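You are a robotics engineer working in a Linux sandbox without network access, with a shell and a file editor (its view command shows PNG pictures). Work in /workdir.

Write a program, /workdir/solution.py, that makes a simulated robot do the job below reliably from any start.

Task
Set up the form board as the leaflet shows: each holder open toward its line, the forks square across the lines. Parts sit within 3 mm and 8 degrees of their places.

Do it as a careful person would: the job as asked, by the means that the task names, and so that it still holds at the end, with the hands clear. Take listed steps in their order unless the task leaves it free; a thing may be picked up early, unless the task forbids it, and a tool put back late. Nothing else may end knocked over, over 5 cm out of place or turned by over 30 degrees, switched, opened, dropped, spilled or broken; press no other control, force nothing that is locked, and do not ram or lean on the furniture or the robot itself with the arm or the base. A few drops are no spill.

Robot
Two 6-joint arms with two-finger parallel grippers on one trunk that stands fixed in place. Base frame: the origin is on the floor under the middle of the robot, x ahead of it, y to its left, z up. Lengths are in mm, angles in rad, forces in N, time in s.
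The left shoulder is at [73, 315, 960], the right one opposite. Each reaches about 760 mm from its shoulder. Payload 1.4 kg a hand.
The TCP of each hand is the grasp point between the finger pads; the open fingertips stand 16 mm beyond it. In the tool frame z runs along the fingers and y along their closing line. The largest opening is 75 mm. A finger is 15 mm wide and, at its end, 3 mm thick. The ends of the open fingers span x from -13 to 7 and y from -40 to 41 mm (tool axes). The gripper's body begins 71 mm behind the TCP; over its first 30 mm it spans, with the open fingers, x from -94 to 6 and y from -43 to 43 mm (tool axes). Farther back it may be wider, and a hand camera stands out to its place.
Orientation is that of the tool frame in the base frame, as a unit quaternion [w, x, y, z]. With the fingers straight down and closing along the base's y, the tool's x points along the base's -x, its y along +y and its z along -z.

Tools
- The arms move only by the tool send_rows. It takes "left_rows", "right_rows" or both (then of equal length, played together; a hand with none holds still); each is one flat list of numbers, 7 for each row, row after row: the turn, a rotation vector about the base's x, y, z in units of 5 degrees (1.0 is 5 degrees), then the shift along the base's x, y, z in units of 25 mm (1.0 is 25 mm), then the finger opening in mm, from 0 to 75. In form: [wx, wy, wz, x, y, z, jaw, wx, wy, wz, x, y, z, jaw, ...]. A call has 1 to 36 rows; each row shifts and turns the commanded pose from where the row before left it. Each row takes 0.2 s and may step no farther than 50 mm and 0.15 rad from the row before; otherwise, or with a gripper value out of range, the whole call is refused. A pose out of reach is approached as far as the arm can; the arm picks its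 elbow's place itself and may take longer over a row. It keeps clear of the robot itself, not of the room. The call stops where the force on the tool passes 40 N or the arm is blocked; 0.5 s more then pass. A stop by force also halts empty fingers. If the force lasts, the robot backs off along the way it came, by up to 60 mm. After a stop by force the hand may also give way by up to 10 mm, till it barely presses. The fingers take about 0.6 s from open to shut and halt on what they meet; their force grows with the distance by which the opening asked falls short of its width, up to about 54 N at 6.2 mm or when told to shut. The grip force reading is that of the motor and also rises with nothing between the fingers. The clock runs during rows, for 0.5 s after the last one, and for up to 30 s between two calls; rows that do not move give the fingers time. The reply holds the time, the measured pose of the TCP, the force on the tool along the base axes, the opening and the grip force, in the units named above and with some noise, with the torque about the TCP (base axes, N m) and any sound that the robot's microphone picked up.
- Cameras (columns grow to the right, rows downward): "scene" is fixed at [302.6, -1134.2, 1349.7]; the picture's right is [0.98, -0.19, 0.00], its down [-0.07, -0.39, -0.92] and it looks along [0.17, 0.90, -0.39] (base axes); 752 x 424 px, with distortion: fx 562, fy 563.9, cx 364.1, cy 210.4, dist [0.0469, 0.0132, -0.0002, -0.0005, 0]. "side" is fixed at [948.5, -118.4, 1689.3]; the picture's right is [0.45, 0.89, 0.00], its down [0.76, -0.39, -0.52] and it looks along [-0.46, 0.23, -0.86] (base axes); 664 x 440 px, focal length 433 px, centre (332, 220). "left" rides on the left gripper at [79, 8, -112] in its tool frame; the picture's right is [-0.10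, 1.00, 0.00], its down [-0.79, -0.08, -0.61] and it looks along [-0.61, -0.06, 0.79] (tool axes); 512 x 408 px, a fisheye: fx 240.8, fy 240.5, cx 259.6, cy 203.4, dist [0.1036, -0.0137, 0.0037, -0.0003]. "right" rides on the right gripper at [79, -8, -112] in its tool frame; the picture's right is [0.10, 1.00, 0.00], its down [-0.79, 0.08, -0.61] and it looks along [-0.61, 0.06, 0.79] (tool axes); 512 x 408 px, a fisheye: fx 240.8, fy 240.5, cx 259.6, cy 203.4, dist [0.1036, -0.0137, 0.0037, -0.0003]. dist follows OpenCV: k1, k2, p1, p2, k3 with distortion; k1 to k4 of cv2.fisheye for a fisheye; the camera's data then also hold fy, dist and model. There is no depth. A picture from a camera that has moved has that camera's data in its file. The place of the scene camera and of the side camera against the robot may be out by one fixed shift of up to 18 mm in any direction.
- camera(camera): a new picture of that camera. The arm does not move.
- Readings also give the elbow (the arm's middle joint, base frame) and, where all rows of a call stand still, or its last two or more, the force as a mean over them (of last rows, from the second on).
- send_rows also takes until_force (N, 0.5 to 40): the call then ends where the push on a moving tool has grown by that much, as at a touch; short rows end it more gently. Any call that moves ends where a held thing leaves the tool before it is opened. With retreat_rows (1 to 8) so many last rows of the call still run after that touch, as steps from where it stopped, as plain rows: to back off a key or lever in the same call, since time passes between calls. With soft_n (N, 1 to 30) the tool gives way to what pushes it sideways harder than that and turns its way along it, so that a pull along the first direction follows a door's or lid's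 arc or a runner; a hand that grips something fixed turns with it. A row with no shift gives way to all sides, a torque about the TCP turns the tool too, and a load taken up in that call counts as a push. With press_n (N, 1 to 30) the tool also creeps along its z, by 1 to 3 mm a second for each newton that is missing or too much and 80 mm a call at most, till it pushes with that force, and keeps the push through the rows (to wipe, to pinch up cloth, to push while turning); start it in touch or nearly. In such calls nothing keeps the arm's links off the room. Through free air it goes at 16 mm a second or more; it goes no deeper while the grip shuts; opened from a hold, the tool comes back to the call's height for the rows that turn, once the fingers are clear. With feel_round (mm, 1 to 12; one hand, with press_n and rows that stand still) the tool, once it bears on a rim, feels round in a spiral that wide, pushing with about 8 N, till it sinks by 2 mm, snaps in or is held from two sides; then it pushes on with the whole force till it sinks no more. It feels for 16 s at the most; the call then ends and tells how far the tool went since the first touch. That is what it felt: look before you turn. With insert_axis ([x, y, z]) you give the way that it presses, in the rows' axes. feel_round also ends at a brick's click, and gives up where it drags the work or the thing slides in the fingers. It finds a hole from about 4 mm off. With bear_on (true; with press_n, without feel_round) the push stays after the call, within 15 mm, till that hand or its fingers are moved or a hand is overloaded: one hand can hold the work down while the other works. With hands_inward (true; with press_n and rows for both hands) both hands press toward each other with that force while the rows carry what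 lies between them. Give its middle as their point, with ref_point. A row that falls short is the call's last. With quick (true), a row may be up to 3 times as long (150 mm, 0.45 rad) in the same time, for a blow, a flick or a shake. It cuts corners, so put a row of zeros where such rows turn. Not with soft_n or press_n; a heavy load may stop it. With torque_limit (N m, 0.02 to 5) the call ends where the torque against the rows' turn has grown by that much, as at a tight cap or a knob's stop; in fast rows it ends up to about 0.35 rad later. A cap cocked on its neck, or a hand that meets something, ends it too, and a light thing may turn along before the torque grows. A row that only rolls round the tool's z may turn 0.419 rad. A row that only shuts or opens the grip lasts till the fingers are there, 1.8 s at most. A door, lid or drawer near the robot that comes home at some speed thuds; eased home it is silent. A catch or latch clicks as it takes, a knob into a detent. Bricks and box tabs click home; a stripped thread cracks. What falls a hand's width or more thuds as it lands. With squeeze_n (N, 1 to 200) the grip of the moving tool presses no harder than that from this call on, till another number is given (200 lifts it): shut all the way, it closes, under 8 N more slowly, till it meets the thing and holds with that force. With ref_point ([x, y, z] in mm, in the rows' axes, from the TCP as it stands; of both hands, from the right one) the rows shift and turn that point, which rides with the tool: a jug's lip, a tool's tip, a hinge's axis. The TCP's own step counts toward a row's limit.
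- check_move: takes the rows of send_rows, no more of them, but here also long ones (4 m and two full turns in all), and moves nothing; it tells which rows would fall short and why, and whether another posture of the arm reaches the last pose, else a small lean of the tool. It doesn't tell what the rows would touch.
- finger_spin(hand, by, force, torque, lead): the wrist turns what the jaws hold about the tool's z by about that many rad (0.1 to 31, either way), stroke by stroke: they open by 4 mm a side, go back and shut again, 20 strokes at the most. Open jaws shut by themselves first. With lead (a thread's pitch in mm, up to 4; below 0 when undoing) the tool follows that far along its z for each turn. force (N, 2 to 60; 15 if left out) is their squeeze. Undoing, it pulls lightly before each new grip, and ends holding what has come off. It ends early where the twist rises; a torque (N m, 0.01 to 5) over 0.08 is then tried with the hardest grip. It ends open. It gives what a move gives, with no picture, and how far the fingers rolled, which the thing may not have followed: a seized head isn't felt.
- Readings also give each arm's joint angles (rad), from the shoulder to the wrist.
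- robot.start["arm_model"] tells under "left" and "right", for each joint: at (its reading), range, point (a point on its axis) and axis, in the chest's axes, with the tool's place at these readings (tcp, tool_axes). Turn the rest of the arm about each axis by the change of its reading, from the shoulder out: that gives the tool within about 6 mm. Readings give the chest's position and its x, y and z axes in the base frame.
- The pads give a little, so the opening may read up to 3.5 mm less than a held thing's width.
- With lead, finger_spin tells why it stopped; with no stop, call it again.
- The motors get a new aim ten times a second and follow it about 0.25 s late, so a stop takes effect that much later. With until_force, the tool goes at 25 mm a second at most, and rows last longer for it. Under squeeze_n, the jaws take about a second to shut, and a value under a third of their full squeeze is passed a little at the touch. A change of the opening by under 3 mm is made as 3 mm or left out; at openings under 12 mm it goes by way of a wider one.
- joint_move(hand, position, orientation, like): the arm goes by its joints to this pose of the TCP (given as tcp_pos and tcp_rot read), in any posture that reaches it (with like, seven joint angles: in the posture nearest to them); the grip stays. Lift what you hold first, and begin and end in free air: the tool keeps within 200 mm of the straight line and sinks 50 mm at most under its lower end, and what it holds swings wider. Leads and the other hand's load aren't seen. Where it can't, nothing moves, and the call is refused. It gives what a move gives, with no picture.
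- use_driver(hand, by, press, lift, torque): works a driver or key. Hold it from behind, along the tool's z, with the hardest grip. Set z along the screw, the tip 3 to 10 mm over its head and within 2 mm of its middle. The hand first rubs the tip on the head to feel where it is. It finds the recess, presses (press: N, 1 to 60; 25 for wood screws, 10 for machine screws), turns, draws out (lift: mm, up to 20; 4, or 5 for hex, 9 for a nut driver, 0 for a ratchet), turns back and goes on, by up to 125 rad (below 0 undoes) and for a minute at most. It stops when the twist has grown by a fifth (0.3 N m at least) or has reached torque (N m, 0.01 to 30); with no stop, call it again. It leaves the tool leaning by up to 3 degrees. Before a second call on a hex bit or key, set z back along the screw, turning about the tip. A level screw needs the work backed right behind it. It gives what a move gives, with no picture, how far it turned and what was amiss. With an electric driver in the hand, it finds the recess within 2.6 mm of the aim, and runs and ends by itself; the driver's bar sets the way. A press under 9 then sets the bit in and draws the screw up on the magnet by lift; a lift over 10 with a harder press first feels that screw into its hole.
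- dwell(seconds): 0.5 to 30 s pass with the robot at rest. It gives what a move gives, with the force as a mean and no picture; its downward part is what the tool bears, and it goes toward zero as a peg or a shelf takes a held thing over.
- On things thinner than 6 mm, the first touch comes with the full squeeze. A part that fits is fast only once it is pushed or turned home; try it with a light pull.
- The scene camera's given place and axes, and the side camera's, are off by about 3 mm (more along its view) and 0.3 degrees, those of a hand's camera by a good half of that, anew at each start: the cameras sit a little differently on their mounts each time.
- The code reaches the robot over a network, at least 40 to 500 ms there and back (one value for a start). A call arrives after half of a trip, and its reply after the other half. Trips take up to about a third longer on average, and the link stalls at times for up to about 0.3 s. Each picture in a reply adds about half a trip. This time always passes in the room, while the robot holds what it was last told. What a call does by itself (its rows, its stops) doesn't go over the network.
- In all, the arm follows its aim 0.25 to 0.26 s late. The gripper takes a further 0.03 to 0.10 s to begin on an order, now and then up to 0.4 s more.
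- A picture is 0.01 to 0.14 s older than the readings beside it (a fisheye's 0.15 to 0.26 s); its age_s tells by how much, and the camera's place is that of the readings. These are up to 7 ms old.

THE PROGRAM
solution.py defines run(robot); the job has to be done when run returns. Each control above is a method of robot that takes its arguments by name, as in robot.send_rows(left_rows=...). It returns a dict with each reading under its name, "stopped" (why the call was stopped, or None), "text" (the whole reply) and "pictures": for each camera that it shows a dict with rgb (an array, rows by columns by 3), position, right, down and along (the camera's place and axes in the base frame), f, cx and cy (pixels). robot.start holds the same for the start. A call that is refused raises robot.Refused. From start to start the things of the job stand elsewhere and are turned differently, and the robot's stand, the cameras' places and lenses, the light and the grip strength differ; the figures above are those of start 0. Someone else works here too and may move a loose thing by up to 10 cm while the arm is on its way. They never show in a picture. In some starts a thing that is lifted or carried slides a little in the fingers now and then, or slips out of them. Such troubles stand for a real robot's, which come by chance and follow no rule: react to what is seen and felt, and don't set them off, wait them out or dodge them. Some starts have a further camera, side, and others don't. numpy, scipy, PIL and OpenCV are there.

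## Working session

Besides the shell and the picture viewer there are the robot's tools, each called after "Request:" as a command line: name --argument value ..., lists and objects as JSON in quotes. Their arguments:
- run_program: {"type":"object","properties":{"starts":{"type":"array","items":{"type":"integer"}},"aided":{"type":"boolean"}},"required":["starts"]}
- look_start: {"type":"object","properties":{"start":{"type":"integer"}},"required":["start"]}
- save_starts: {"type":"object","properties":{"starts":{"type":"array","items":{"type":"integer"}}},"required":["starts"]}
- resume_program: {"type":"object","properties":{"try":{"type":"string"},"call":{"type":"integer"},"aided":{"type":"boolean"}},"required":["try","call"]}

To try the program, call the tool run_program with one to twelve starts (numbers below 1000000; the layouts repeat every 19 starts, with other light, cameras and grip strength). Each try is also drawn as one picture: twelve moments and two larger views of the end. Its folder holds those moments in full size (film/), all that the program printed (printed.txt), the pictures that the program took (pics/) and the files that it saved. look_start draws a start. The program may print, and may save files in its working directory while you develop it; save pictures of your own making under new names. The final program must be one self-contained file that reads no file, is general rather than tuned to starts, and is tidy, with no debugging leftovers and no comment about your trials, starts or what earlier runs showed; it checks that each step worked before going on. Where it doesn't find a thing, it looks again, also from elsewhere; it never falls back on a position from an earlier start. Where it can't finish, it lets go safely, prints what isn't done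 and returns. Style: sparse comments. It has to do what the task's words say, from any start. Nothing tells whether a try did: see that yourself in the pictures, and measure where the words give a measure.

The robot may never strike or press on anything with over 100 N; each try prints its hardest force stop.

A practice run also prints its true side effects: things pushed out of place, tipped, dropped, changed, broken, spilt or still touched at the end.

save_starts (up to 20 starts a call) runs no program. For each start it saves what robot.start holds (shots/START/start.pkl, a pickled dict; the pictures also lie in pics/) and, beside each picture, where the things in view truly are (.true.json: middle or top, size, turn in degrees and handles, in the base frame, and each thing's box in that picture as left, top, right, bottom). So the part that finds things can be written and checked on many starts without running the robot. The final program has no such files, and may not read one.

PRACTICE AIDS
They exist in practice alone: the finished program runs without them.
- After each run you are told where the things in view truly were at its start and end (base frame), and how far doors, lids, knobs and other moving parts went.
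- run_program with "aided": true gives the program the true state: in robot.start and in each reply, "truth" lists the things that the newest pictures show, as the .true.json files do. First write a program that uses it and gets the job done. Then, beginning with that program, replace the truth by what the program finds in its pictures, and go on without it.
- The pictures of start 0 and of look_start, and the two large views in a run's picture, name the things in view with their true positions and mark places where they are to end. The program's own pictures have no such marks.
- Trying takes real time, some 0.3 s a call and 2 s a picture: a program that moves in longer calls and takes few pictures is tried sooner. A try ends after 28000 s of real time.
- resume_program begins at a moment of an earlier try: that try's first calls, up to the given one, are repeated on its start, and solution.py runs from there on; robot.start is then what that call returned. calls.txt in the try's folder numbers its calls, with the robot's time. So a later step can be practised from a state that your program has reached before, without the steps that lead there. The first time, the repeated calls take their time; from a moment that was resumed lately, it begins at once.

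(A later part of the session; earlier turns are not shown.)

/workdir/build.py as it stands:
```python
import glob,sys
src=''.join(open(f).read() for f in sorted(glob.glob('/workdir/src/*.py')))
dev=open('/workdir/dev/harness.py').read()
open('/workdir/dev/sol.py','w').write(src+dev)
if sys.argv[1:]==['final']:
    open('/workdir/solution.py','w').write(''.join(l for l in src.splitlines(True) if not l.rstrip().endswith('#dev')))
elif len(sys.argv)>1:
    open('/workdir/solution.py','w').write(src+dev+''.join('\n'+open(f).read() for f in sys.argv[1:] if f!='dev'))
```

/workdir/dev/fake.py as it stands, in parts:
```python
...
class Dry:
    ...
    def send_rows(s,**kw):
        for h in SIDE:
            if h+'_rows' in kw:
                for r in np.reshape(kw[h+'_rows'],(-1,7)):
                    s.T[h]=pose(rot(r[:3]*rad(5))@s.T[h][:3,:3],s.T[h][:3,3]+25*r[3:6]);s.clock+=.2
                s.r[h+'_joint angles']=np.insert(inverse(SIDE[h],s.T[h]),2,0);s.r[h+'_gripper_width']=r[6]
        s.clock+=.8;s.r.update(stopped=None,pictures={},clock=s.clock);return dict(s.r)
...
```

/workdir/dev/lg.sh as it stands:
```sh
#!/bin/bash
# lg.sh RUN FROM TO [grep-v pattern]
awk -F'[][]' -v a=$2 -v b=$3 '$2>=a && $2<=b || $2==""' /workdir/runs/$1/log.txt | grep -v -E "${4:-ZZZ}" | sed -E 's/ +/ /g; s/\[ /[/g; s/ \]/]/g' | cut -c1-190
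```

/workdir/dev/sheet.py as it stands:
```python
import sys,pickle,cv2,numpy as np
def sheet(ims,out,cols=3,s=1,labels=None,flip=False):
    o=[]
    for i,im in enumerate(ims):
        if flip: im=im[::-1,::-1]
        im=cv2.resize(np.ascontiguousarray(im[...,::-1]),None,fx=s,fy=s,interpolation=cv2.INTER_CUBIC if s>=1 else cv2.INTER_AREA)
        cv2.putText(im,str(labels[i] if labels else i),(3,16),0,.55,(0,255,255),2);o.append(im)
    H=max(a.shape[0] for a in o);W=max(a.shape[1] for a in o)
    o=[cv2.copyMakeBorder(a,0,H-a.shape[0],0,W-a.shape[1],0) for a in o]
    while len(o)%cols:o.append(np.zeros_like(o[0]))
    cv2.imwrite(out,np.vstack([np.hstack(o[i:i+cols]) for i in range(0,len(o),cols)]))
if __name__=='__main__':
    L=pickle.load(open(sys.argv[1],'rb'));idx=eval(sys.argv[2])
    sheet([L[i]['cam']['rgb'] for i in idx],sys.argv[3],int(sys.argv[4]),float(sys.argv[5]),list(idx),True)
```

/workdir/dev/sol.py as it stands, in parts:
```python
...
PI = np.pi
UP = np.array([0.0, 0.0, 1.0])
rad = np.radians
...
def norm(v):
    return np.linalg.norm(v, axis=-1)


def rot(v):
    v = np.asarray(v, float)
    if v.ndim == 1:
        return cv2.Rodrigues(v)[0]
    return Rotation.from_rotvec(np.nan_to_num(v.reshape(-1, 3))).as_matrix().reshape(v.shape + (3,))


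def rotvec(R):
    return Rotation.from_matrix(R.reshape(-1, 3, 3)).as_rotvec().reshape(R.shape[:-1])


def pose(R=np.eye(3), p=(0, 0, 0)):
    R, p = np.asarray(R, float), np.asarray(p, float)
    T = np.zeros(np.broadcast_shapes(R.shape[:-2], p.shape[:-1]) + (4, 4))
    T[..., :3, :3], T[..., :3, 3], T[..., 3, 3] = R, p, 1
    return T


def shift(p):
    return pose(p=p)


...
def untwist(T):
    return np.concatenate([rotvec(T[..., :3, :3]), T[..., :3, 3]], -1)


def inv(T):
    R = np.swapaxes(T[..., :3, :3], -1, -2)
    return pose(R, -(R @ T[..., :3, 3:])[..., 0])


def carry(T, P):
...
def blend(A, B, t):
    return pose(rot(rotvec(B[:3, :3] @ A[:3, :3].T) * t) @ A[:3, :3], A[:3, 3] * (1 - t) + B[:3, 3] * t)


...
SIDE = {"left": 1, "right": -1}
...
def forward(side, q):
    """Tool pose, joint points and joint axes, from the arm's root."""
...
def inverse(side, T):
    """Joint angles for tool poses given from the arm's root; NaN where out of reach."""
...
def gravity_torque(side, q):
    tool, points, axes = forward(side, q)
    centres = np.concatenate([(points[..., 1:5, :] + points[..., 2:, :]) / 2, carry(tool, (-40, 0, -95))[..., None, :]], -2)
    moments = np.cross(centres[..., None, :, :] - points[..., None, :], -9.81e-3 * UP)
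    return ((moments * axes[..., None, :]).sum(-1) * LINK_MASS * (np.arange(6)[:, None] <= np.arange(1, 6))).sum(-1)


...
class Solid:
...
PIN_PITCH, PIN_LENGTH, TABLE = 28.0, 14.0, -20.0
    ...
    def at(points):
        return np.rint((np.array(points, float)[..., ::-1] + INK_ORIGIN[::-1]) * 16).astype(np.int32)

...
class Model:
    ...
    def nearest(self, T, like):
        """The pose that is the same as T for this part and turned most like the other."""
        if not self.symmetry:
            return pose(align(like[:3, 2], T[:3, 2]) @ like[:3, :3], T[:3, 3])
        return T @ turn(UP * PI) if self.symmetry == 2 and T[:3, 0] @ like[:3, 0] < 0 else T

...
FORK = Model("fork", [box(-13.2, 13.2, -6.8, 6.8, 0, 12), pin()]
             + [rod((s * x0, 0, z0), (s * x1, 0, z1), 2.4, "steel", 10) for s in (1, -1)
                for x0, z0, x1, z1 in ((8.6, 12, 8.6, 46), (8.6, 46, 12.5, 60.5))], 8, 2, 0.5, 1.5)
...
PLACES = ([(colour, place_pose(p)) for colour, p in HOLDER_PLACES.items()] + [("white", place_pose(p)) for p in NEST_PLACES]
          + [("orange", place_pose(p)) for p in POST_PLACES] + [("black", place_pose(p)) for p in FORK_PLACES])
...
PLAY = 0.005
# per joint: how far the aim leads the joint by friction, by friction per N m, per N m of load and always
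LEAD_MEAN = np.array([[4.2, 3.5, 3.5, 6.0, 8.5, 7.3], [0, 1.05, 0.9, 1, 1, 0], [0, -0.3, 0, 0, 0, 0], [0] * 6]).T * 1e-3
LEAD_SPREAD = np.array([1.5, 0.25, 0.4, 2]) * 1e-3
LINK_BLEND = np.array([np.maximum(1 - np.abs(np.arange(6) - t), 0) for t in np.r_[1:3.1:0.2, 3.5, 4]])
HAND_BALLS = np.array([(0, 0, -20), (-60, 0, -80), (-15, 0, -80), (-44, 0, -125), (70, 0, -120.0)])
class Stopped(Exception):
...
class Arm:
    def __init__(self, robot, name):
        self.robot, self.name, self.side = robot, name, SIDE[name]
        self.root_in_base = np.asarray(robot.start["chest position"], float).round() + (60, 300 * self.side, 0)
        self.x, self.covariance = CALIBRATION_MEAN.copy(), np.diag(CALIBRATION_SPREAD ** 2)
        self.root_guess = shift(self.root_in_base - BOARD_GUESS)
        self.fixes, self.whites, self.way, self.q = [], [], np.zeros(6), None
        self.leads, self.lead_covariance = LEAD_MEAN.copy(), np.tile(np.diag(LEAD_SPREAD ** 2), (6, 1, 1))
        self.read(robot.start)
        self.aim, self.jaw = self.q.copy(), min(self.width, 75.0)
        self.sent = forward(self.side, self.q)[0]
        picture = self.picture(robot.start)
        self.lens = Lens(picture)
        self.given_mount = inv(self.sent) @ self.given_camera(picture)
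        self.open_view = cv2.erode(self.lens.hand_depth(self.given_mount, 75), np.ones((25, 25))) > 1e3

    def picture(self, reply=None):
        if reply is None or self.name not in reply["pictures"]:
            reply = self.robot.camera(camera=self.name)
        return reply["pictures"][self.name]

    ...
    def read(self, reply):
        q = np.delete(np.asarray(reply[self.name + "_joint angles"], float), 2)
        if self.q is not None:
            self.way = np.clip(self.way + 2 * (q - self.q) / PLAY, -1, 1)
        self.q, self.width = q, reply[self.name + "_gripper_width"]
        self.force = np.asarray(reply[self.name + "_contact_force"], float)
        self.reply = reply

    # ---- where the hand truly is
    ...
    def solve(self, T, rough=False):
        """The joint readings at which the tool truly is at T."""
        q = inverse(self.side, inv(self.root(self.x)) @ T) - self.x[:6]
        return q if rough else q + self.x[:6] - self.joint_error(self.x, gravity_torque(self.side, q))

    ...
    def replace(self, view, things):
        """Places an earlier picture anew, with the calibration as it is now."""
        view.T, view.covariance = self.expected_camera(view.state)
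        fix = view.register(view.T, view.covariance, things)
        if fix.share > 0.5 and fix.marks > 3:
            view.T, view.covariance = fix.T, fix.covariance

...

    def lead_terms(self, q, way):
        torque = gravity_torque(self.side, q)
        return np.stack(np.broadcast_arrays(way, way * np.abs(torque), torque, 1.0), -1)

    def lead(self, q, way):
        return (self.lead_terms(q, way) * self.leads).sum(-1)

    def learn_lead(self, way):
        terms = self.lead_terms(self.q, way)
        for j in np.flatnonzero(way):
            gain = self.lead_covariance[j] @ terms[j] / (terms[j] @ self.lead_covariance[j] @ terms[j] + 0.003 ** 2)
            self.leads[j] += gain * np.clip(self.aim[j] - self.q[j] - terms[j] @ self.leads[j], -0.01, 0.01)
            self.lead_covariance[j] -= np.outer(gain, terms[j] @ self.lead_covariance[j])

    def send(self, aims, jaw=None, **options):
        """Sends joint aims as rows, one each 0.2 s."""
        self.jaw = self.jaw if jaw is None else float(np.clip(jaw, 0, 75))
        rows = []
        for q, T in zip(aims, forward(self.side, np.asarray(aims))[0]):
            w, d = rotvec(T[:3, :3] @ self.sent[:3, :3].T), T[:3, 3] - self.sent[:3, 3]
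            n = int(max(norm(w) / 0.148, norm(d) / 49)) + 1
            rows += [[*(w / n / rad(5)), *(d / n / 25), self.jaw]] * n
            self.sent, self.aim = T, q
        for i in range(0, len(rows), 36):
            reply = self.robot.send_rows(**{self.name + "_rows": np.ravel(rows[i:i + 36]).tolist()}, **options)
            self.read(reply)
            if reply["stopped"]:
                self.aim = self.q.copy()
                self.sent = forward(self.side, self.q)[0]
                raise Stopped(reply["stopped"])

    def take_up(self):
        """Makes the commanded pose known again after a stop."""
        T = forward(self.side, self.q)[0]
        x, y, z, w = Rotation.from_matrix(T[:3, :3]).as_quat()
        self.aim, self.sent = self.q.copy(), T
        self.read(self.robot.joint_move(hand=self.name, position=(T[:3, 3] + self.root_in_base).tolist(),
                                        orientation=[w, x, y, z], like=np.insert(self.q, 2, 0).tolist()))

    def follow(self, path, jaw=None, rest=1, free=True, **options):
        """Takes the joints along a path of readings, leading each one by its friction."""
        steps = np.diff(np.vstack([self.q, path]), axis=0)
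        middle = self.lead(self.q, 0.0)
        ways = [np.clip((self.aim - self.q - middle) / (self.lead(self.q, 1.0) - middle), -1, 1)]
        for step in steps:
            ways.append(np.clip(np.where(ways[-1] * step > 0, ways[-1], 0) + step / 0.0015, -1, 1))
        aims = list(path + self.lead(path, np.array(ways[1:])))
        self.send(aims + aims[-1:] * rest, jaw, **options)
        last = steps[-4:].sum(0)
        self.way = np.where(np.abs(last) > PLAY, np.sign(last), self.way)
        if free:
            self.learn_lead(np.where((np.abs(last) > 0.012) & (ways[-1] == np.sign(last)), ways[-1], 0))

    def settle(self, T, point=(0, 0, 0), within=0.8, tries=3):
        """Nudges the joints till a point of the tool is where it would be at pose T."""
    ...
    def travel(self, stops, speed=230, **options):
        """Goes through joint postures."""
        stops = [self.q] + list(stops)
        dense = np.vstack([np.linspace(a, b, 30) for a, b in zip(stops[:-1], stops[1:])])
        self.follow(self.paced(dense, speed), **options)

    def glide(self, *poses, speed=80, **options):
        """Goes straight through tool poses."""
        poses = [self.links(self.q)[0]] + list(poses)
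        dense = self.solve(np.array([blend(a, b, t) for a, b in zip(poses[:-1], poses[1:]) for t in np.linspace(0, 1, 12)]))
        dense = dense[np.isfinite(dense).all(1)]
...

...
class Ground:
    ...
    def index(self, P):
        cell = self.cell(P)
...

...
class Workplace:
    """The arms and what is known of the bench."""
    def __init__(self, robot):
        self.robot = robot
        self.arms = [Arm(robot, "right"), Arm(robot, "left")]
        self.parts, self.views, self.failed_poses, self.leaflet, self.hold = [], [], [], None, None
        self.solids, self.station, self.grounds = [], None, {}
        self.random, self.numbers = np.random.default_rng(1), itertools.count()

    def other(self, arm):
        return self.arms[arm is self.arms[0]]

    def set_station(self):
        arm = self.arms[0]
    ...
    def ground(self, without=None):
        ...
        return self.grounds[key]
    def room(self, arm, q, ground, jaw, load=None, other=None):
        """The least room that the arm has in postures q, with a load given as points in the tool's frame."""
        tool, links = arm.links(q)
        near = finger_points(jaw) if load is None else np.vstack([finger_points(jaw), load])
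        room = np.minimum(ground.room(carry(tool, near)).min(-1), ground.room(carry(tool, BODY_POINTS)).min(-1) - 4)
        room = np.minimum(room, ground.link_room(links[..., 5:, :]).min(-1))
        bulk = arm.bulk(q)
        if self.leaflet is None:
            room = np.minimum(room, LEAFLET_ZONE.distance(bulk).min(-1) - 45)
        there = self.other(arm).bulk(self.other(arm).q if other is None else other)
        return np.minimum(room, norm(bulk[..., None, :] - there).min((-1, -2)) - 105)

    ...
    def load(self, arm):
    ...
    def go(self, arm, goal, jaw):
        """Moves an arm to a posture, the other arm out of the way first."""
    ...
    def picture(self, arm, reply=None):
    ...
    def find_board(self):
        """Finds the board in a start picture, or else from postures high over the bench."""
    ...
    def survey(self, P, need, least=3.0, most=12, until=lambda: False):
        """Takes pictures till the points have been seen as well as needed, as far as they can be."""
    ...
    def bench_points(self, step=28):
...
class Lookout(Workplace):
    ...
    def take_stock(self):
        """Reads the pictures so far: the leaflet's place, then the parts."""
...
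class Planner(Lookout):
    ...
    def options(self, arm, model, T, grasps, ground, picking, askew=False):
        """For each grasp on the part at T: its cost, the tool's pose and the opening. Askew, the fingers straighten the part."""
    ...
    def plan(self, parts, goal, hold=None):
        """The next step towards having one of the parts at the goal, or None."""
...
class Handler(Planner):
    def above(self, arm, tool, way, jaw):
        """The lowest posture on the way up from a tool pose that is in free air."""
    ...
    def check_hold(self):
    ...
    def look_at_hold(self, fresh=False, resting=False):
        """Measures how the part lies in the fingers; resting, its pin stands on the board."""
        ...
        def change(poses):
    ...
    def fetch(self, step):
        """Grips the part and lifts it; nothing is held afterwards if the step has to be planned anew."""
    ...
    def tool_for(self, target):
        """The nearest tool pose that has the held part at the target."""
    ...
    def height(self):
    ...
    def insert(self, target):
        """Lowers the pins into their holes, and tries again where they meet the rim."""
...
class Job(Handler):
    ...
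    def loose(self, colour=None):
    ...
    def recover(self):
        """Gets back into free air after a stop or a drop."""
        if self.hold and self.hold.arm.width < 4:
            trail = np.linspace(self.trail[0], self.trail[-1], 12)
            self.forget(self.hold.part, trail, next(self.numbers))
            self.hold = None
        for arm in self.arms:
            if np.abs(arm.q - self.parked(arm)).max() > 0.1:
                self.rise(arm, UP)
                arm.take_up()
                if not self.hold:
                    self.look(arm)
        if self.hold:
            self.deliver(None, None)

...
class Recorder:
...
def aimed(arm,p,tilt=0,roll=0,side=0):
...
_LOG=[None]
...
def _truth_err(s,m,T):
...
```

```bash
cd /workdir/dev && cat > z3.py <<'EOF'
from jd import *
import sys
for d,h in (('011_start21','left'),('011_start19','right')):
  s=SIDE[h]
  fh=open(f'../runs/{d}/calls.pkl','rb');C=[]
  while True:
    try: n,kw,r=pickle.load(fh)
    except Exception: break
    r.pop('pictures',None);r.pop('truth',None);C.append((n,kw,r))
  Q=lambda r:np.delete(np.array(r[h+'_joint angles'],float),2)
  for name,f in [('exact',lambda r:r),('r2',lambda r:r.round(2)),('r3',lambda r:r.round(3)),('mm1',lambda r:np.r_[r[:3],(r[3:]*25).round(1)/25])]+[('dead%.2f'%t,lambda r,t=t:r*(norm(r[3:6]*25)>t)) for t in (.05,.2,.5)]:
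    T=forward(s,Q(C[0][2]))[0];E=[]
    for i,(n,kw,r) in enumerate(C):
        if h+'_rows' in kw:
            A=[]
            for row in np.reshape(kw[h+'_rows'],(-1,7)):
                row=f(row[:6]);T=pose(rot(row[:3]*rad(5))@T[:3,:3],T[:3,3]+25*row[3:6]);A.append(T)
            if len(A)>10 and not r['stopped']:
                A=inverse(s,np.array(A));w=np.sign(A[-1]-A[-5]);q=Q(r);tau=gravity_torque(s,q)
                a=A[-1]-w*(LEAD_MEAN[:,0]+LEAD_MEAN[:,1]*abs(tau))-LEAD_MEAN[:,2]*tau
                E.append((forward(s,a)[0]-forward(s,q)[0])[:3,3])
        if r.get('stopped') or n=='joint_move': T=forward(s,Q(r))[0]
    E=np.array(E);print(name,np.sqrt(np.nanmean(E**2,0)),[np.nanmean(x,0).round().astype(int).tolist() for x in np.array_split(E,8)])
EOF
python3 z3.py; python3 jd.py 011_start21 60 112
```

```text
exact [2.02 2.15 1.31] [[0, 0, 0], [1, 0, 0], [2, 0, -1], [3, -2, 0], [2, -2, 0], [2, -3, 1], [1, -2, 0], [1, -3, 0]]
r2 [2.14 3.04 4.25] [[0, 1, 0], [1, 0, 0], [1, -1, -2], [0, -1, -4], [1, -2, -4], [2, -3, -2], [2, -5, 0], [1, -4, -5]]
r3 [1.96 2.19 1.35] [[0, 0, 0], [1, 0, 0], [2, 0, -1], [2, -1, 0], [2, -2, 1], [1, -3, 2], [1, -3, 0], [1, -3, 0]]
mm1 [1.45 1.09 1.11] [[0, 1, 0], [1, 0, 1], [1, 0, 1], [2, 0, 0], [1, 0, 0], [1, -1, 1], [1, 1, -1], [0, 0, 0]]
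dead0.05 [2.02 2.16 1.31] [[0, 0, 0], [1, 0, 0], [2, 0, -1], [3, -2, 0], [2, -1, 0], [2, -3, 1], [1, -2, 0], [1, -3, 0]]
dead0.20 [2.09 2.13 1.31] [[0, 0, 0], [1, 0, 0], [2, 0, -1], [3, -2, 0], [2, -1, 0], [2, -3, 1], [1, -2, 0], [1, -3, 0]]
dead0.50 [2.34 2.75 3.42] [[0, 0, 0], [1, -1, 0], [2, -1, -1], [2, -3, -1], [1, -3, 0], [1, -3, 2], [-2, -2, 7], [-3, -4, 2]]
exact [1.51 1.66 1.92] [[0, 0, 1], [0, 0, 1], [-1, 0, 1], [2, -1, 0], [1, -1, -1], [1, -2, -1], [2, -1, -1], [1, -2, -2]]
r2 [3.04 4.43 4.24] [[0, 0, -1], [1, 0, 1], [0, 0, 1], [3, 0, 2], [3, -2, 2], [3, -4, 3], [4, -8, 7], [5, -9, 6]]
r3 [1.6  1.87 1.89] [[0, 0, 1], [0, 0, 1], [-1, 1, 1], [2, -1, 0], [2, -2, -1], [1, -2, -1], [2, -2, -1], [1, -3, -2]]
mm1 [1.24 1.04 2.81] [[0, 0, 1], [1, 0, 1], [0, 0, 1], [1, 0, 1], [0, 0, 0], [1, 0, 3], [1, 0, 1], [0, -1, 0]]
dead0.05 [1.5  1.66 1.92] [[0, 0, 1], [0, 0, 1], [-1, 0, 1], [2, -1, 0], [1, -1, -1], [1, -2, -1], [2, -1, -1], [1, -2, -2]]
dead0.20 [1.34 1.55 2.23] [[0, 0, 1], [0, 0, 1], [-1, 0, 1], [2, -1, 0], [1, -1, -1], [0, -2, -2], [2, -1, -2], [1, -2, -3]]
dead0.50 [1.71 1.26 2.75] [[0, 0, 1], [0, -1, 2], [0, 0, 2], [3, -1, 0], [2, -1, -1], [1, -1, 1], [2, -1, 2], [0, -1, -1]]
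61 l  6 daim   -8  -52  -52   86   -9   -6 | dq   -5  -33  -39   74   -5   -2 | lag   -2  -20  -12    7   -2   -4 
62 l 13 daim  -73 -212  423 -207   23 -687 | dq  -70 -213  403 -190   12 -679 | lag   -5  -19    8  -10    9  -12 
64 l  6 daim    6   63   21  -53   -8   14 | dq    2   33   25  -53    0    2 | lag   -1   11    4  -10    1    0 
65 l  2 daim   -5  -30  -16    4   -0   -0 | dq   -2   -3    0    0    0    2 | lag   -4  -16  -13   -7    1   -2 
66 l  2 daim   -2    7   -0    2   -0    1 | dq   -2    0    0   -2   -2    0 | lag   -3   -9  -13   -3    2   -1 
67 l  2 daim    2    3    0   -0    9    0 | dq    0    0   -2    0    2   -2 | lag   -1   -6  -11   -3    9    1 
68 l  5 daim    9   41   28  -40    1  -10 | dq    5   21   18  -40    3   -5 | lag    2   14   -0   -3    7   -4 
69 l  4 daim   -8   18    8  -26  -18   16 | dq   -5   10    7  -19   -3    3 | lag   -1   22    1  -10   -8    9 
70 l  5 daim    1  -12   -1    4    4   -5 | dq    2    2   -2    2    0    2 | lag   -2    8    2   -8   -4    2 
71 l  8 daim   -1 -107  -69  152    8  -12 | dq   -4  -87  -49  136    1   -7 | lag    0  -13  -18    8    3   -3 
73 l 26 daim -1259 -542   86  230  -45 1230 | dq -1260 -541   61  232  -40 1217 | lag    1  -14    7    6   -2   10 
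74 r 17 daim 1002   85  709 -504  -34  674 | dq  995   72  705 -492  -35  665 | lag    8    4    6   -5   -2    8 
76 r  8 daim   -7  138   59 -196   15   -8 | dq   -3  136   57 -195    5   -2 | lag    4    6    8   -6    8    2 
77 r  2 daim    4  -19   -0    3   -4   -1 | dq    3   -2    0    0    0    0 | lag    5  -11    8   -3    5    1 
78 r  2 daim    3    4   -0    1   -2   -0 | dq    0    0    4    1   -1    0 | lag    8   -7    4   -3    4    1 
79 r  5 daim   -3    2   -2    1   -1   -0 | dq    2    0    0   -1    1    0 | lag    2   -4    1   -1    1    1 
81 r  7 daim   -9 -117  -53  160   -3   -4 | dq   -5 -110  -39  150   -1   -3 | lag   -2  -11  -12    9   -0    0 
82 r 34 daim 1070  595 -604 -182  799 -2408 | dq 1064  571 -607 -169  780 -2402 | lag    4   12  -10   -4   19   -6 
84 r  6 daim    8   67   -7  -47   34   22 | dq    9   65   -4  -48   31   12 | lag    3   14  -13   -3   22    4 
85 r  4 daim   -9   21   -1  -18    1  -15 | dq   -5   22   -5  -15   16   -5 | lag   -2   12   -9   -5    8   -5 
86 r  5 daim    1   -8    4    3   -3    3 | dq    1   -1   -3    1   -2    2 | lag   -2    5   -2   -4    7   -4 
87 r  8 daim    2 -137  -14  129  -11   -4 | dq   -1 -116   -2  114    0   -5 | lag    2  -15  -14   11   -4   -4 
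89 r 35 daim -2061 -630 -107  652 -793 1756 | dq -2053 -633 -113  660 -790 1743 | lag   -6  -13   -8    3   -7   10 
90 l 29 daim 1505  498  -22 -402 -480 -1247 | dq 1503  470  -19 -389 -471 -1230 | lag    5   18   -1   -8  -11   -8 
92 l  8 daim    2   77   79 -133   12   10 | dq    5   78   79 -133    0   -4 | lag    2   17   -1   -7    1    7 
93 l  2 daim   -0   -1  -17   15   -0   -3 | dq    0    4   -6    7    0    0 | lag    2   13  -12    1    1    3 
94 l  2 daim   -0   -7   -0  -13   -0   -2 | dq    0    0   -3  -12   -2    0 | lag    1    6   -9   -1    2    2 
95 l  5 daim   -0   -4    3   -1   -1   -1 | dq    0   -2    0    0    0    0 | lag    1    4   -6   -1    1    1 
97 l  6 daim   -7  -66  -38   87    3   -4 | dq   -5  -42  -35   87    2   -1 | lag   -1  -20   -9   -1    2   -2 
98 l 23 daim -114  370 -555 -132  746 1673 | dq -113  330 -539 -131  735 1661 | lag   -2   19  -26   -2   13   10 
100 l  5 daim    4   27   39  -42   -3    1 | dq    1   24   29  -40    2    9 | lag    1   22  -16   -4    8    2 
101 l  2 daim   -5   -1  -19   15   -4  -16 | dq   -1    4   -8    5   -2   -5 | lag   -3   17  -26    6    6   -9 
102 l  2 daim   -1   -0   -0   -4   -3    4 | dq    0    0   -2    0    0    0 | lag   -4   17  -24    2    3   -4 
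103 l  2 daim    0   -0    0   -2   -1    2 | dq   -2    2   -7   -3    0    0 | lag   -2   15  -17    3    2   -2 
104 l  4 daim   10   19   34  -40    2   -7 | dq    5   15   17  -31    0   -4 | lag    2   19   -1   -6    4   -5 
105 l  4 daim   -7   14   10  -24    2   17 | dq   -3    2   18  -27    0    4 | lag   -2   31   -9   -3    6    8 
106 l  4 daim    6    7  -16  -10    3  -13 | dq    1    2   -4    0    0   -2 | lag    3   36  -21  -13    8   -4 
107 l  5 daim   -2    9    4  -13    2   12 | dq    0    3   -3    2    2    2 | lag    1   42  -14  -28    9    6 
108 l  5 daim    0  -22    5   13   -4   -3 | dq    0    4    0   -2   -2    0 | lag    1   16   -8  -13    7    3 
109 l  8 daim   -6 -101  -70  148  -16  -13 | dq   -3  -70  -58  124   -5   -6 | lag   -2  -15  -20   10   -4   -4 
111 l 24 daim -1382 -819  562  538 -257 -427 | dq -1388 -827  536  547 -259 -432 | lag    4   -7    6    2   -2    1 
112 r 20 daim  896 1017 -827 -360   47  117 | dq  888  999 -829 -355   36  122 | lag    5   10    0   -2    6    5 
```

```bash
cd /workdir && cat > dev/cr.py <<'EOF'
import sys,glob,cv2,os
from sheet import sheet
ims=[];lab=[]
for n in sys.argv[2:]:
    for f in sorted(glob.glob(f'/workdir/runs/{sys.argv[1]}/crops/{int(n):04d}_*.jpg')): ims.append(cv2.imread(f)[...,::-1]);lab.append(os.path.basename(f)[:-4])
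sheet(ims,'/workdir/v/s.png',5,1,lab)
EOF
cd dev && ls ../runs/011_start21/crops | tr '\n' ' ' | tail -c 700; python3 cr.py 011_start21 348 351 357 361 375 378 380 401 407 414 121 191 231 221 251
```

```text
ef.jpg 0275_hold.jpg 0278_hold.jpg 0287_rel.jpg 0289_bef.jpg 0293_hold.jpg 0296_hold.jpg 0305_rel.jpg 0307_bef.jpg 0312_hold.jpg 0315_hold.jpg 0324_rel.jpg 0327_bef.jpg 0330_hold.jpg 0334_hold.jpg 0341_rel.jpg 0344_bef.jpg 0348_hold.jpg 0351_hold.jpg 0357_hold.jpg 0361_hold.jpg 0370_rel.jpg 0372_bef.jpg 0375_hold.jpg 0378_hold.jpg 0380_hold.jpg 0391_rel.jpg 0393_bef.jpg 0398_hold.jpg 0401_hold.jpg 0407_hold.jpg 0414_hold.jpg 0421_hold.jpg 0428_hold.jpg 0435_hold.jpg 0447_rel.jpg 0450_bef.jpg 0454_hold.jpg 0457_hold.jpg 0466_rel.jpg 0469_bef.jpg 0474_hold.jpg 0477_hold.jpg 0488_rel.jpg 0490_bef.jpg 0494_hold.jpg 0497_hold.jpg 0506_rel.jpg 0508_bef.jpg 0513_hold.jpg 0516_hold.jpg 0525_rel.jpg 
```

View /workdir/v/s.png

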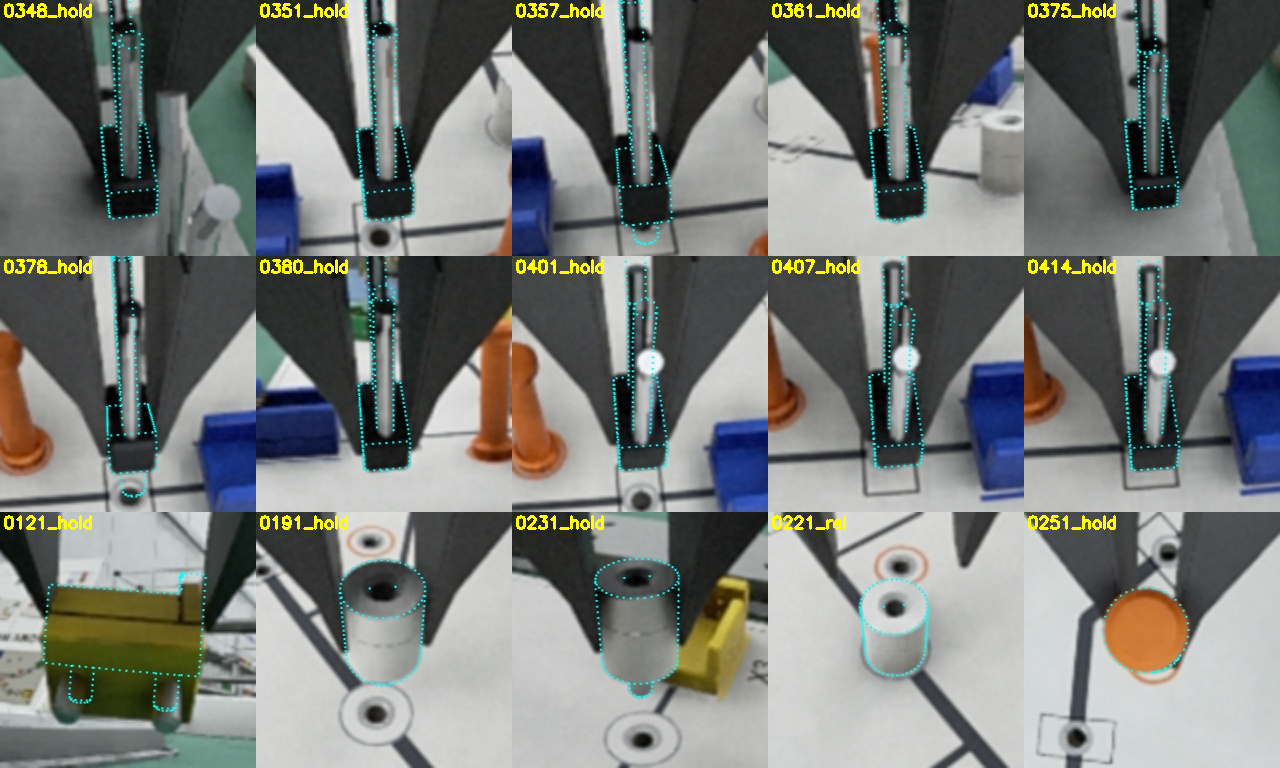

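```bash
cd /workdir && dev/lg.sh 011_start19 0 2000 | grep -E '===|hold' | awk '/===/{c=$3; next} /fresh/{f=1; fe=$0; sub(/.*err/,"",fe); next} f{f=0; l=$0; sub(/hold later /,"",l); sub(/\] \[[^c]*reg [0-9.]*/,"]",l); print c,l," F",fe}' | cut -c1-170
```

```text
red [45] w 35.6 change [0.1 -1.2 0.2 -0.1 0.1 0.2] err [-0.4 -0.4 -0.9] tilt 1/1 dyaw -0.2  F  [0.8 -0.2 0.1] tilt 1/0 dyaw 0.3
red [72] w 35.3 change [-0.3 1.9 0.1 0.2 0.2 0.2] err [-0. 0.6 0.9] tilt 2/0 dyaw 0.1  F  [-0.5 -0.3 0.7] tilt 1/1 dyaw -0.2
blue [101] w 35.3 change [-0.2 -11.9 -0.2 -3.3 -0.1 -1.1] err [0. -0.8 0.5] tilt 12/11 dyaw -0.5  F  [-1.8 -1.2 -2.4] tilt 12/0 dyaw -0.6
blue [121] w 35.3 change [0.4 29. -0.2 2.4 0.3 4.5] err [0.3 -1.2 -0.8] tilt 29/29 dyaw -0.3  F  [1.2 -2.3 5.5] tilt 29/0 dyaw -0.7
blue [135] w 35.3 change [-0.1 2.1 0.1 0.4 -0.2 0.4] err [1.3 0.1 -1.3] tilt 3/0 dyaw -0.0  F  [0.7 -0.7 -0.5] tilt 1/0 dyaw -0.1
yellow [167] w 35.3 change [-0.2 -2.9 0.2 -0.6 -0.2 -0.3] err [-0.3 0. -1.1] tilt 3/3 dyaw 0.5  F  [0.1 0.1 0.6] tilt 88/90 dyaw -61.6
yellow [185] w 35.6 change [-0.1 0.8 -0.1 0. 0.3 0.3] err [0.4 -0.3 -0.5] tilt 0/2 dyaw 0.2  F  [-0.2 0.2 0.1] tilt 2/0 dyaw -0.1
green [204] w 23.2 change [0.3 4. 0.2 0.9 0.3 0.9] err [-0.2 0.6 -0.3] tilt 91/91 dyaw -0.9  F  [0.5 1.2 -0.1] tilt 89/90 dyaw 0.2
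green [220] w 35.3 change [0.1 1.5 0.4 0.5 -0.1 0.2] err [-0.4 -0.2 -0.6] tilt 3/1 dyaw 0.2  F  [0.5 -0.3 -0.3] tilt 90/90 dyaw 77.4
white [260] w 22.4 change [-0. -2.2 -0. -0.1 0.2 0.3] err [0.6 0.3 -1.1] tilt 2/1 dyaw 0.0  F  [0. -0.8 -0.6] tilt 1/0 dyaw 0.0
white [300] w 22.7 change [0.2 -0.9 -0.1 -0.1 -0.1 0.1] err [-0.7 -0.3 -0.] tilt 1/2 dyaw 0.0  F  [-0.5 -0.4 0.2] tilt 2/0 dyaw 0.0
orange [319] w 11.5 change [0.1 0.1 0.1 -0.3 0. 0.6] err [-0.6 -0.2 -2.] tilt 0/1 dyaw 0.0  F  [-0.2 -0.8 -1.2] tilt 1/0 dyaw 0.0
orange [385] w 11.5 change [-0. 0.2 -0. -0.4 0.2 0.8] err [0.5 -0.7 -1.7] tilt 0/0 dyaw 0.0  F  [-1.2 0.2 -0.7] tilt 0/1 dyaw 0.0
orange [405] w 11.5 change [-0.3 0.9 -0.2 -0.4 0.2 1.] err [0.9 -0.4 -2.9] tilt 1/0 dyaw 0.0  F  [-0.2 0.6 -0.2] tilt 1/1 dyaw 0.0
orange [497] w 14.8 change [0.2 -2.9 -0.2 0.1 -0. -0.7] err [0.7 -0.6 -1.2] tilt 3/1 dyaw 0.0  F  [1. 0.2 -0.8] tilt 0/1 dyaw 0.0
black [516] w 12.9 change [0.2 2.1 -0.8 -0. 0.1 -0.3] err [0.5 -0.1 1.8] tilt 2/1 dyaw -0.3  F  [0.3 0.3 1.4] tilt 0/1 dyaw -0.8
black [536] w 12.9 change [0. 0.4 -0.1 0. -0. 0.5] err [0.1 -0.5 -0.1] tilt 2/2 dyaw -0.2  F  [-0.1 -0.4 -0.3] tilt 0/1 dyaw -0.3
black [611] w 12.9 change [-0.1 -1.7 -0.2 -0.4 -0.1 -0.3] err [1.1 0.4 0.3] tilt 2/7 dyaw 0.9  F  [0.5 1.4 -0.4] tilt 7/1 dyaw 1.2
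black [673] w 12.9 change [0.3 -1.7 0. -0.3 -0.1 -0.1] err [1.1 0.5 -0.2] tilt 1/4 dyaw 0.1  F  [1.4 0.2 -0.5] tilt 4/1 dyaw 0.1
black [693] w 12.9 change [-0.2 0.5 -0.4 0. 0. 0.] err [-0.4 -1. 1.5] tilt 0/2 dyaw 1.6  F  [-0.4 -1.2 0.6] tilt 3/1 dyaw 1.8
black [770] w 12.9 change [-0.1 0.2 -0.5 0. 0. 0.1] err [0.8 -0.7 0.4] tilt 0/1 dyaw 1.6  F  [0.3 -0.4 -0.] tilt 1/1 dyaw 0.5
black [816] w 12.9 change [0.2 -2.5 -0.2 -0.4 -0.1 -0.] err [0.4 -0.1 0.3] tilt 3/3 dyaw 0.9  F  [0.8 -0.5 -0.2] tilt 3/1 dyaw 1.1
black [844] w 12.9 change [-0.1 -1.4 -0.1 -0.1 0.1 -0.3] err [-0.9 -1.2 1.2] tilt 1/3 dyaw 1.0  F  [-0.7 -0.8 0.6] tilt 3/1 dyaw 0.8
black [865] w 12.9 change [0. 1.4 -0.1 0.2 0. 0.2] err [-0. -0.2 0.8] tilt 2/3 dyaw 0.1  F  [-0.2 -0.4 0.3] tilt 3/1 dyaw -0.3
black [884] w 12.9 change [0. 0.5 -0.2 0.1 -0. -0.] err [-0.6 -0.8 1.7] tilt 1/4 dyaw 0.9  F  [-0.4 -1.7 1.1] tilt 4/2 dyaw 1.6
black [905] w 12.9 change [-0. 1.2 -0.6 0.1 -0.1 -0.1] err [0.8 -0.5 0.7] tilt 1/1 dyaw 1.6  F  [0.6 -0.1 0.2] tilt 1/2 dyaw 1.0
black [924] w 12.9 change [0.1 -3.2 -0.2 -0.6 -0.1 0.] err [1. 0.6 0.2] tilt 3/5 dyaw 1.0  F  [1.9 -0.8 -0.9] tilt 5/1 dyaw 1.0
black [950] w 12.9 change [0.1 0.9 -0.1 0.2 0. 0.2] err [-0. -0.8 0.7] tilt 1/3 dyaw 0.8  F  [-0.7 -0.8 0.9] tilt 3/1 dyaw 0.3
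black [969] w 12.9 change [0.1 1.5 0. 0.2 0. 0.3] err [-0.4 -0.3 0.1] tilt 2/3 dyaw 0.4  F  [-0.4 -1.2 0.5] tilt 3/1 dyaw 0.3
black [989] w 12.9 change [0.1 3.3 0.3 0.3 -0.1 0.4] err [0.6 -0.6 0.] tilt 3/3 dyaw -0.3  F  [-0.1 1.1 1.4] tilt 3/1 dyaw 0.6
black [1015] w 12.9 change [0.1 2.3 0.1 0.2 -0. 0.] err [0.2 0.2 0.5] tilt 2/1 dyaw -0.0  F  [0.7 -0. 0.6] tilt 1/1 dyaw -0.1
black [1066] w 12.9 change [0.1 2.2 -0. 0.3 0. 0.2] err [0.5 -0.2 0.3] tilt 2/3 dyaw -0.2  F  [-0.3 -0.1 0.4] tilt 3/1 dyaw 0.5
```

```bash
cd /workdir && python3 - <<'EOF'
def sub(f,a,b):
    s=open(f).read(); assert s.count(a)==1,(f,a); open(f,'w').write(s.replace(a,b))
f='src/40_arm.py'
s=open(f).read()
a=s.index('# per joint: how far the aim leads');b=s.index('LINK_BLEND')
s=s[:a]+'''# how far a joint's aim leads it by friction, by friction per N m and per N m of load
LEAD_MEAN = np.array([[4.2, 3.5, 3.5, 6.0, 8.5, 7.8], [0, 1.05, 0.9, 1, 1, 0], [0, -0.3, 0, 0, 0, 0]]) * 1e-3
LEAD_SPREAD = np.repeat([1.5, 0.25, 0.3], 6) * 1e-3
LEAD_NOISE = np.array([1.5, 3, 2.5, 3, 2, 2.5]) * 1e-3
COMMAND_SPREAD = np.r_[[0.005] * 3, [2.0] * 3, np.zeros(18)]
'''+s[b:]
s=s.replace('''        self.leads, self.lead_covariance = LEAD_MEAN.copy(), np.tile(np.diag(LEAD_SPREAD ** 2), (6, 1, 1))
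        self.read(robot.start)
        self.aim, self.jaw = self.q.copy(), min(self.width, 75.0)
        self.sent = forward(self.side, self.q)[0]
''','''        self.leads, self.lead_covariance = LEAD_MEAN.copy(), np.diag(np.r_[np.zeros(6), LEAD_SPREAD] ** 2)
        self.start_over(robot.start)
        self.jaw, self.partner = min(self.width, 75.0), None
''')
s=s.replace('''        self.force = np.asarray(reply[self.name + "_contact_force"], float)
        self.reply = reply
''','''        self.force = np.asarray(reply[self.name + "_contact_force"], float)  #dev

    def start_over(self, reply):
        """At the start and after a stop, the robot's commanded pose is the measured one."""
        self.read(reply)
        self.aim, self.sent = self.q.copy(), forward(self.side, self.q)[0]
        self.lead_covariance[:6] = self.lead_covariance[:, :6] = 0
        self.lead_covariance += np.diag(COMMAND_SPREAD ** 2)
''')
a=s.index('    def lead_terms');b=s.index('    def follow(')
s=s[:a]+'''    def lead_terms(self, q, way):
        torque = gravity_torque(self.side, q)
        return np.stack(np.broadcast_arrays(way, way * np.abs(torque), torque), -2)

    def lead(self, q, way):
        return (self.lead_terms(q, way) * self.leads).sum(-2)

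    def learn_lead(self, way):
        """Learns the friction, and how far the robot's commanded pose has drifted from the one reckoned here."""
        tool, points, axes = forward(self.side, self.aim)
        drift = np.linalg.pinv(np.c_[axes @ tool[:3, :3], np.cross(axes, tool[:3, 3] - points)].T)
        A = np.hstack([drift] + [np.diag(term) for term in self.lead_terms(self.q, way)])[way != 0]
        miss = (self.aim - self.q - self.lead(self.q, way))[way != 0]
        P = self.lead_covariance + np.diag((0.04 * COMMAND_SPREAD) ** 2)
        expected = A @ P @ A.T + np.diag(LEAD_NOISE[way != 0] ** 2)
        gain = P @ A.T @ np.linalg.inv(expected * np.maximum(np.diag(miss ** 2 / np.diag(expected) / 4), 1))
        step, self.lead_covariance = gain @ miss, P - gain @ A @ P
        self.leads += step[6:].reshape(3, 6)
        self.aim = self.aim - drift @ step[:6]
        self.sent = pose(self.sent[:3, :3] @ rot(-step[:3]), self.sent[:3, 3] - step[3:6])

    def send(self, aims, jaw=None):
        """Sends joint aims as rows, one each 0.2 s, in steps that rounding does not change."""
        self.jaw = self.jaw if jaw is None else float(np.clip(jaw, 0, 75))
        rows = []
        for T in forward(self.side, np.asarray(aims))[0]:
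            w, d = rotvec(T[:3, :3] @ self.sent[:3, :3].T), T[:3, 3] - self.sent[:3, 3]
            n = int(max(norm(w) / 0.148, norm(d) / 49)) + 1
            w, d = (w / n / rad(5)).round(3), (d / n).round(1)
            rows += [[*w, *(d / 25), self.jaw]] * n
            self.sent = pose(rot(n * w * rad(5)) @ self.sent[:3, :3], self.sent[:3, 3] + n * d)
        self.aim = aims[-1]
        for i in range(0, len(rows), 36):
            reply = self.robot.send_rows(**{self.name + "_rows": np.ravel(rows[i:i + 36]).tolist()})
            if reply["stopped"]:
                self.start_over(reply)
                self.partner.start_over(reply)
                raise Stopped(reply["stopped"])
            self.read(reply)

'''+s[b:]
s=s.replace("def follow(self, path, jaw=None, rest=1, free=True, **options):","def follow(self, path, jaw=None, free=True):")
s=s.replace("self.send(aims + aims[-1:] * rest, jaw, **options)","self.send(aims + aims[-1:], jaw)")
s+='''
    def wiggle(self, poses, radii, rows=8):
        """Goes through tool poses, one for each level circle that it runs on the way."""
        t = np.arange(1, rows * (len(poses) - 1) + 1) / rows
        circle = np.interp(t, np.arange(len(radii)), radii)[:, None] * np.c_[np.cos(2 * PI * t), np.sin(2 * PI * t), 0 * t]
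        along = [blend(poses[k], poses[k + 1], s - k) for s, k in zip(t, np.ceil(t - 1e-9).astype(int) - 1)]
        self.follow(self.solve(shift(circle) @ np.array(along)), free=False)
'''
open(f,'w').write(s)
sub('src/60_workplace.py','''        self.parts, self.views, self.failed''','''        self.arms[0].partner, self.arms[1].partner = self.arms[::-1]
        self.parts, self.views, self.failed''')
s=open('src/60_workplace.py').read()
s=s.replace('''    def other(self, arm):
        return self.arms[arm is self.arms[0]]

''','')
open('src/60_workplace.py','w').write(s)
import glob,re
for f in glob.glob('src/*.py'):
    s=open(f).read();open(f,'w').write(s.replace('self.other(arm)','arm.partner'))
sub('src/90_job.py','                arm.take_up()\n','')
EOF
cat > dev/e4.py <<'EOF'

def run(robot):
    import os,traceback
    _LOG[0]=open('log.txt','w');robot=Recorder(robot);n=int(os.getcwd().split('start')[1])
    try:
        w=Job(robot);w.find_board();w.survey(w.bench_points(),1.1,6);w.take_stock()
        colour,goal=PLACES[{40:7,59:5,78:12,97:3,38:6,57:4,76:10}[n]]
        step=w.plan(w.loose(colour),goal);w.log_step(colour,goal,step);w.fetch(step)
        arm,part,H=w.hold[:3];m=part.model
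        if m is FORK: w.hold=w.hold._replace(H=m.nearest(inv(step.grasp),H)@np.eye(4));w.hold.H[:3,3]+=carry(H,m.centre)-carry(w.hold.H,m.centre)
        H=w.hold.H
        cost,tools,_=w.options(arm,m,goal,inv(H)[None],w.ground(),False)
        w.go(arm,w.above(arm,tools[0],UP,arm.width),0);rng=np.random.default_rng(n);R=[]
        for k in range(60):
            v=k%5;o=(0,2,4)[k//5%3];a=rng.uniform(0,2*PI)
            if k%5==0:
                if m is FORK: view=w.picture(arm);w.log('truth',_truth_err(w,m,view.tool@H))
                else: w.look_at_hold()
            H=w.hold.H;tool=shift((o*np.cos(a),o*np.sin(a),0))@w.tool_for(goal);at=lambda z:shift(UP*z)@tool
            arm.glide(shift(np.r_[rng.normal(size=2)*6,0])@at(42),at(28),at(17.5),speed=60)
            over=carry(arm.tool@H,-PIN_LENGTH*UP)-goal[:3,3];z1=np.nan
            if v==0: arm.glide(at(6),speed=25,free=False);z1=w.height();arm.glide(at(-6),speed=25,free=False)
            if v==1: arm.wiggle([at(z) for z in (17,9,3,-4)],[1,2,2,1])
            if v==2: arm.wiggle([at(z) for z in (17,9,3,-4)],[1,3.5,3.5,1])
            if v==3: arm.wiggle([at(z) for z in (17,8,6,5,4,-4)],[0,1.5,3,4.5,3,0])
            if v==4: arm.wiggle([at(z) for z in (17,8,4,0,-4,-4)],[0,2,4,6,3,0])
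            end=carry(arm.tool@H,-PIN_LENGTH*UP)-goal[:3,3]+(0,0,14)
            w.log('try',v,o,over,'z1 %.1f'%z1,end,arm.force);R.append((v,o,*over,z1,*end,a));_pk.dump(R,open('tries.pkl','wb'))
            arm.glide(shift(UP*(26-w.height()))@arm.tool,speed=50,free=False);w.check_hold()
    except Exception: traceback.print_exc(file=_LOG[0]);print(traceback.format_exc()[-200:])
EOF
python3 build.py dev/e4.py; cd dev; python3 - <<'EOF'
import sys;sys.path.insert(0,'..')
from truth import truth
from sol import *
# dry check of the new arm code
import fake
w=fake.Workplace(fake.Dry(2));a=w.arms[0];a.root_guess=shift(a.root_in_base-w.robot.B)
T=aimed(a,(0,-50,60));a.travel([a.solve(T)]);a.glide(shift((0,0,-20))@T);a.wiggle([T,shift((0,0,-5))@T,shift((0,0,-10))@T],[0,2,0]);a.settle(T);print(a.tool[:3,3],a.leads*1e3,untwist(inv(a.sent)@w.robot.T['right']))
EOF
```

```text
[  0.09 -51.06  60.47] [[ 4.02  3.12  2.55  5.64  8.5   7.5 ]
 [ 0.    0.91  0.76  1.    1.   -0.  ]
 [ 0.   -0.5  -0.02  0.    0.    0.  ]] [ 0.    0.    0.    1.13  1.74 -2.2 ]
```

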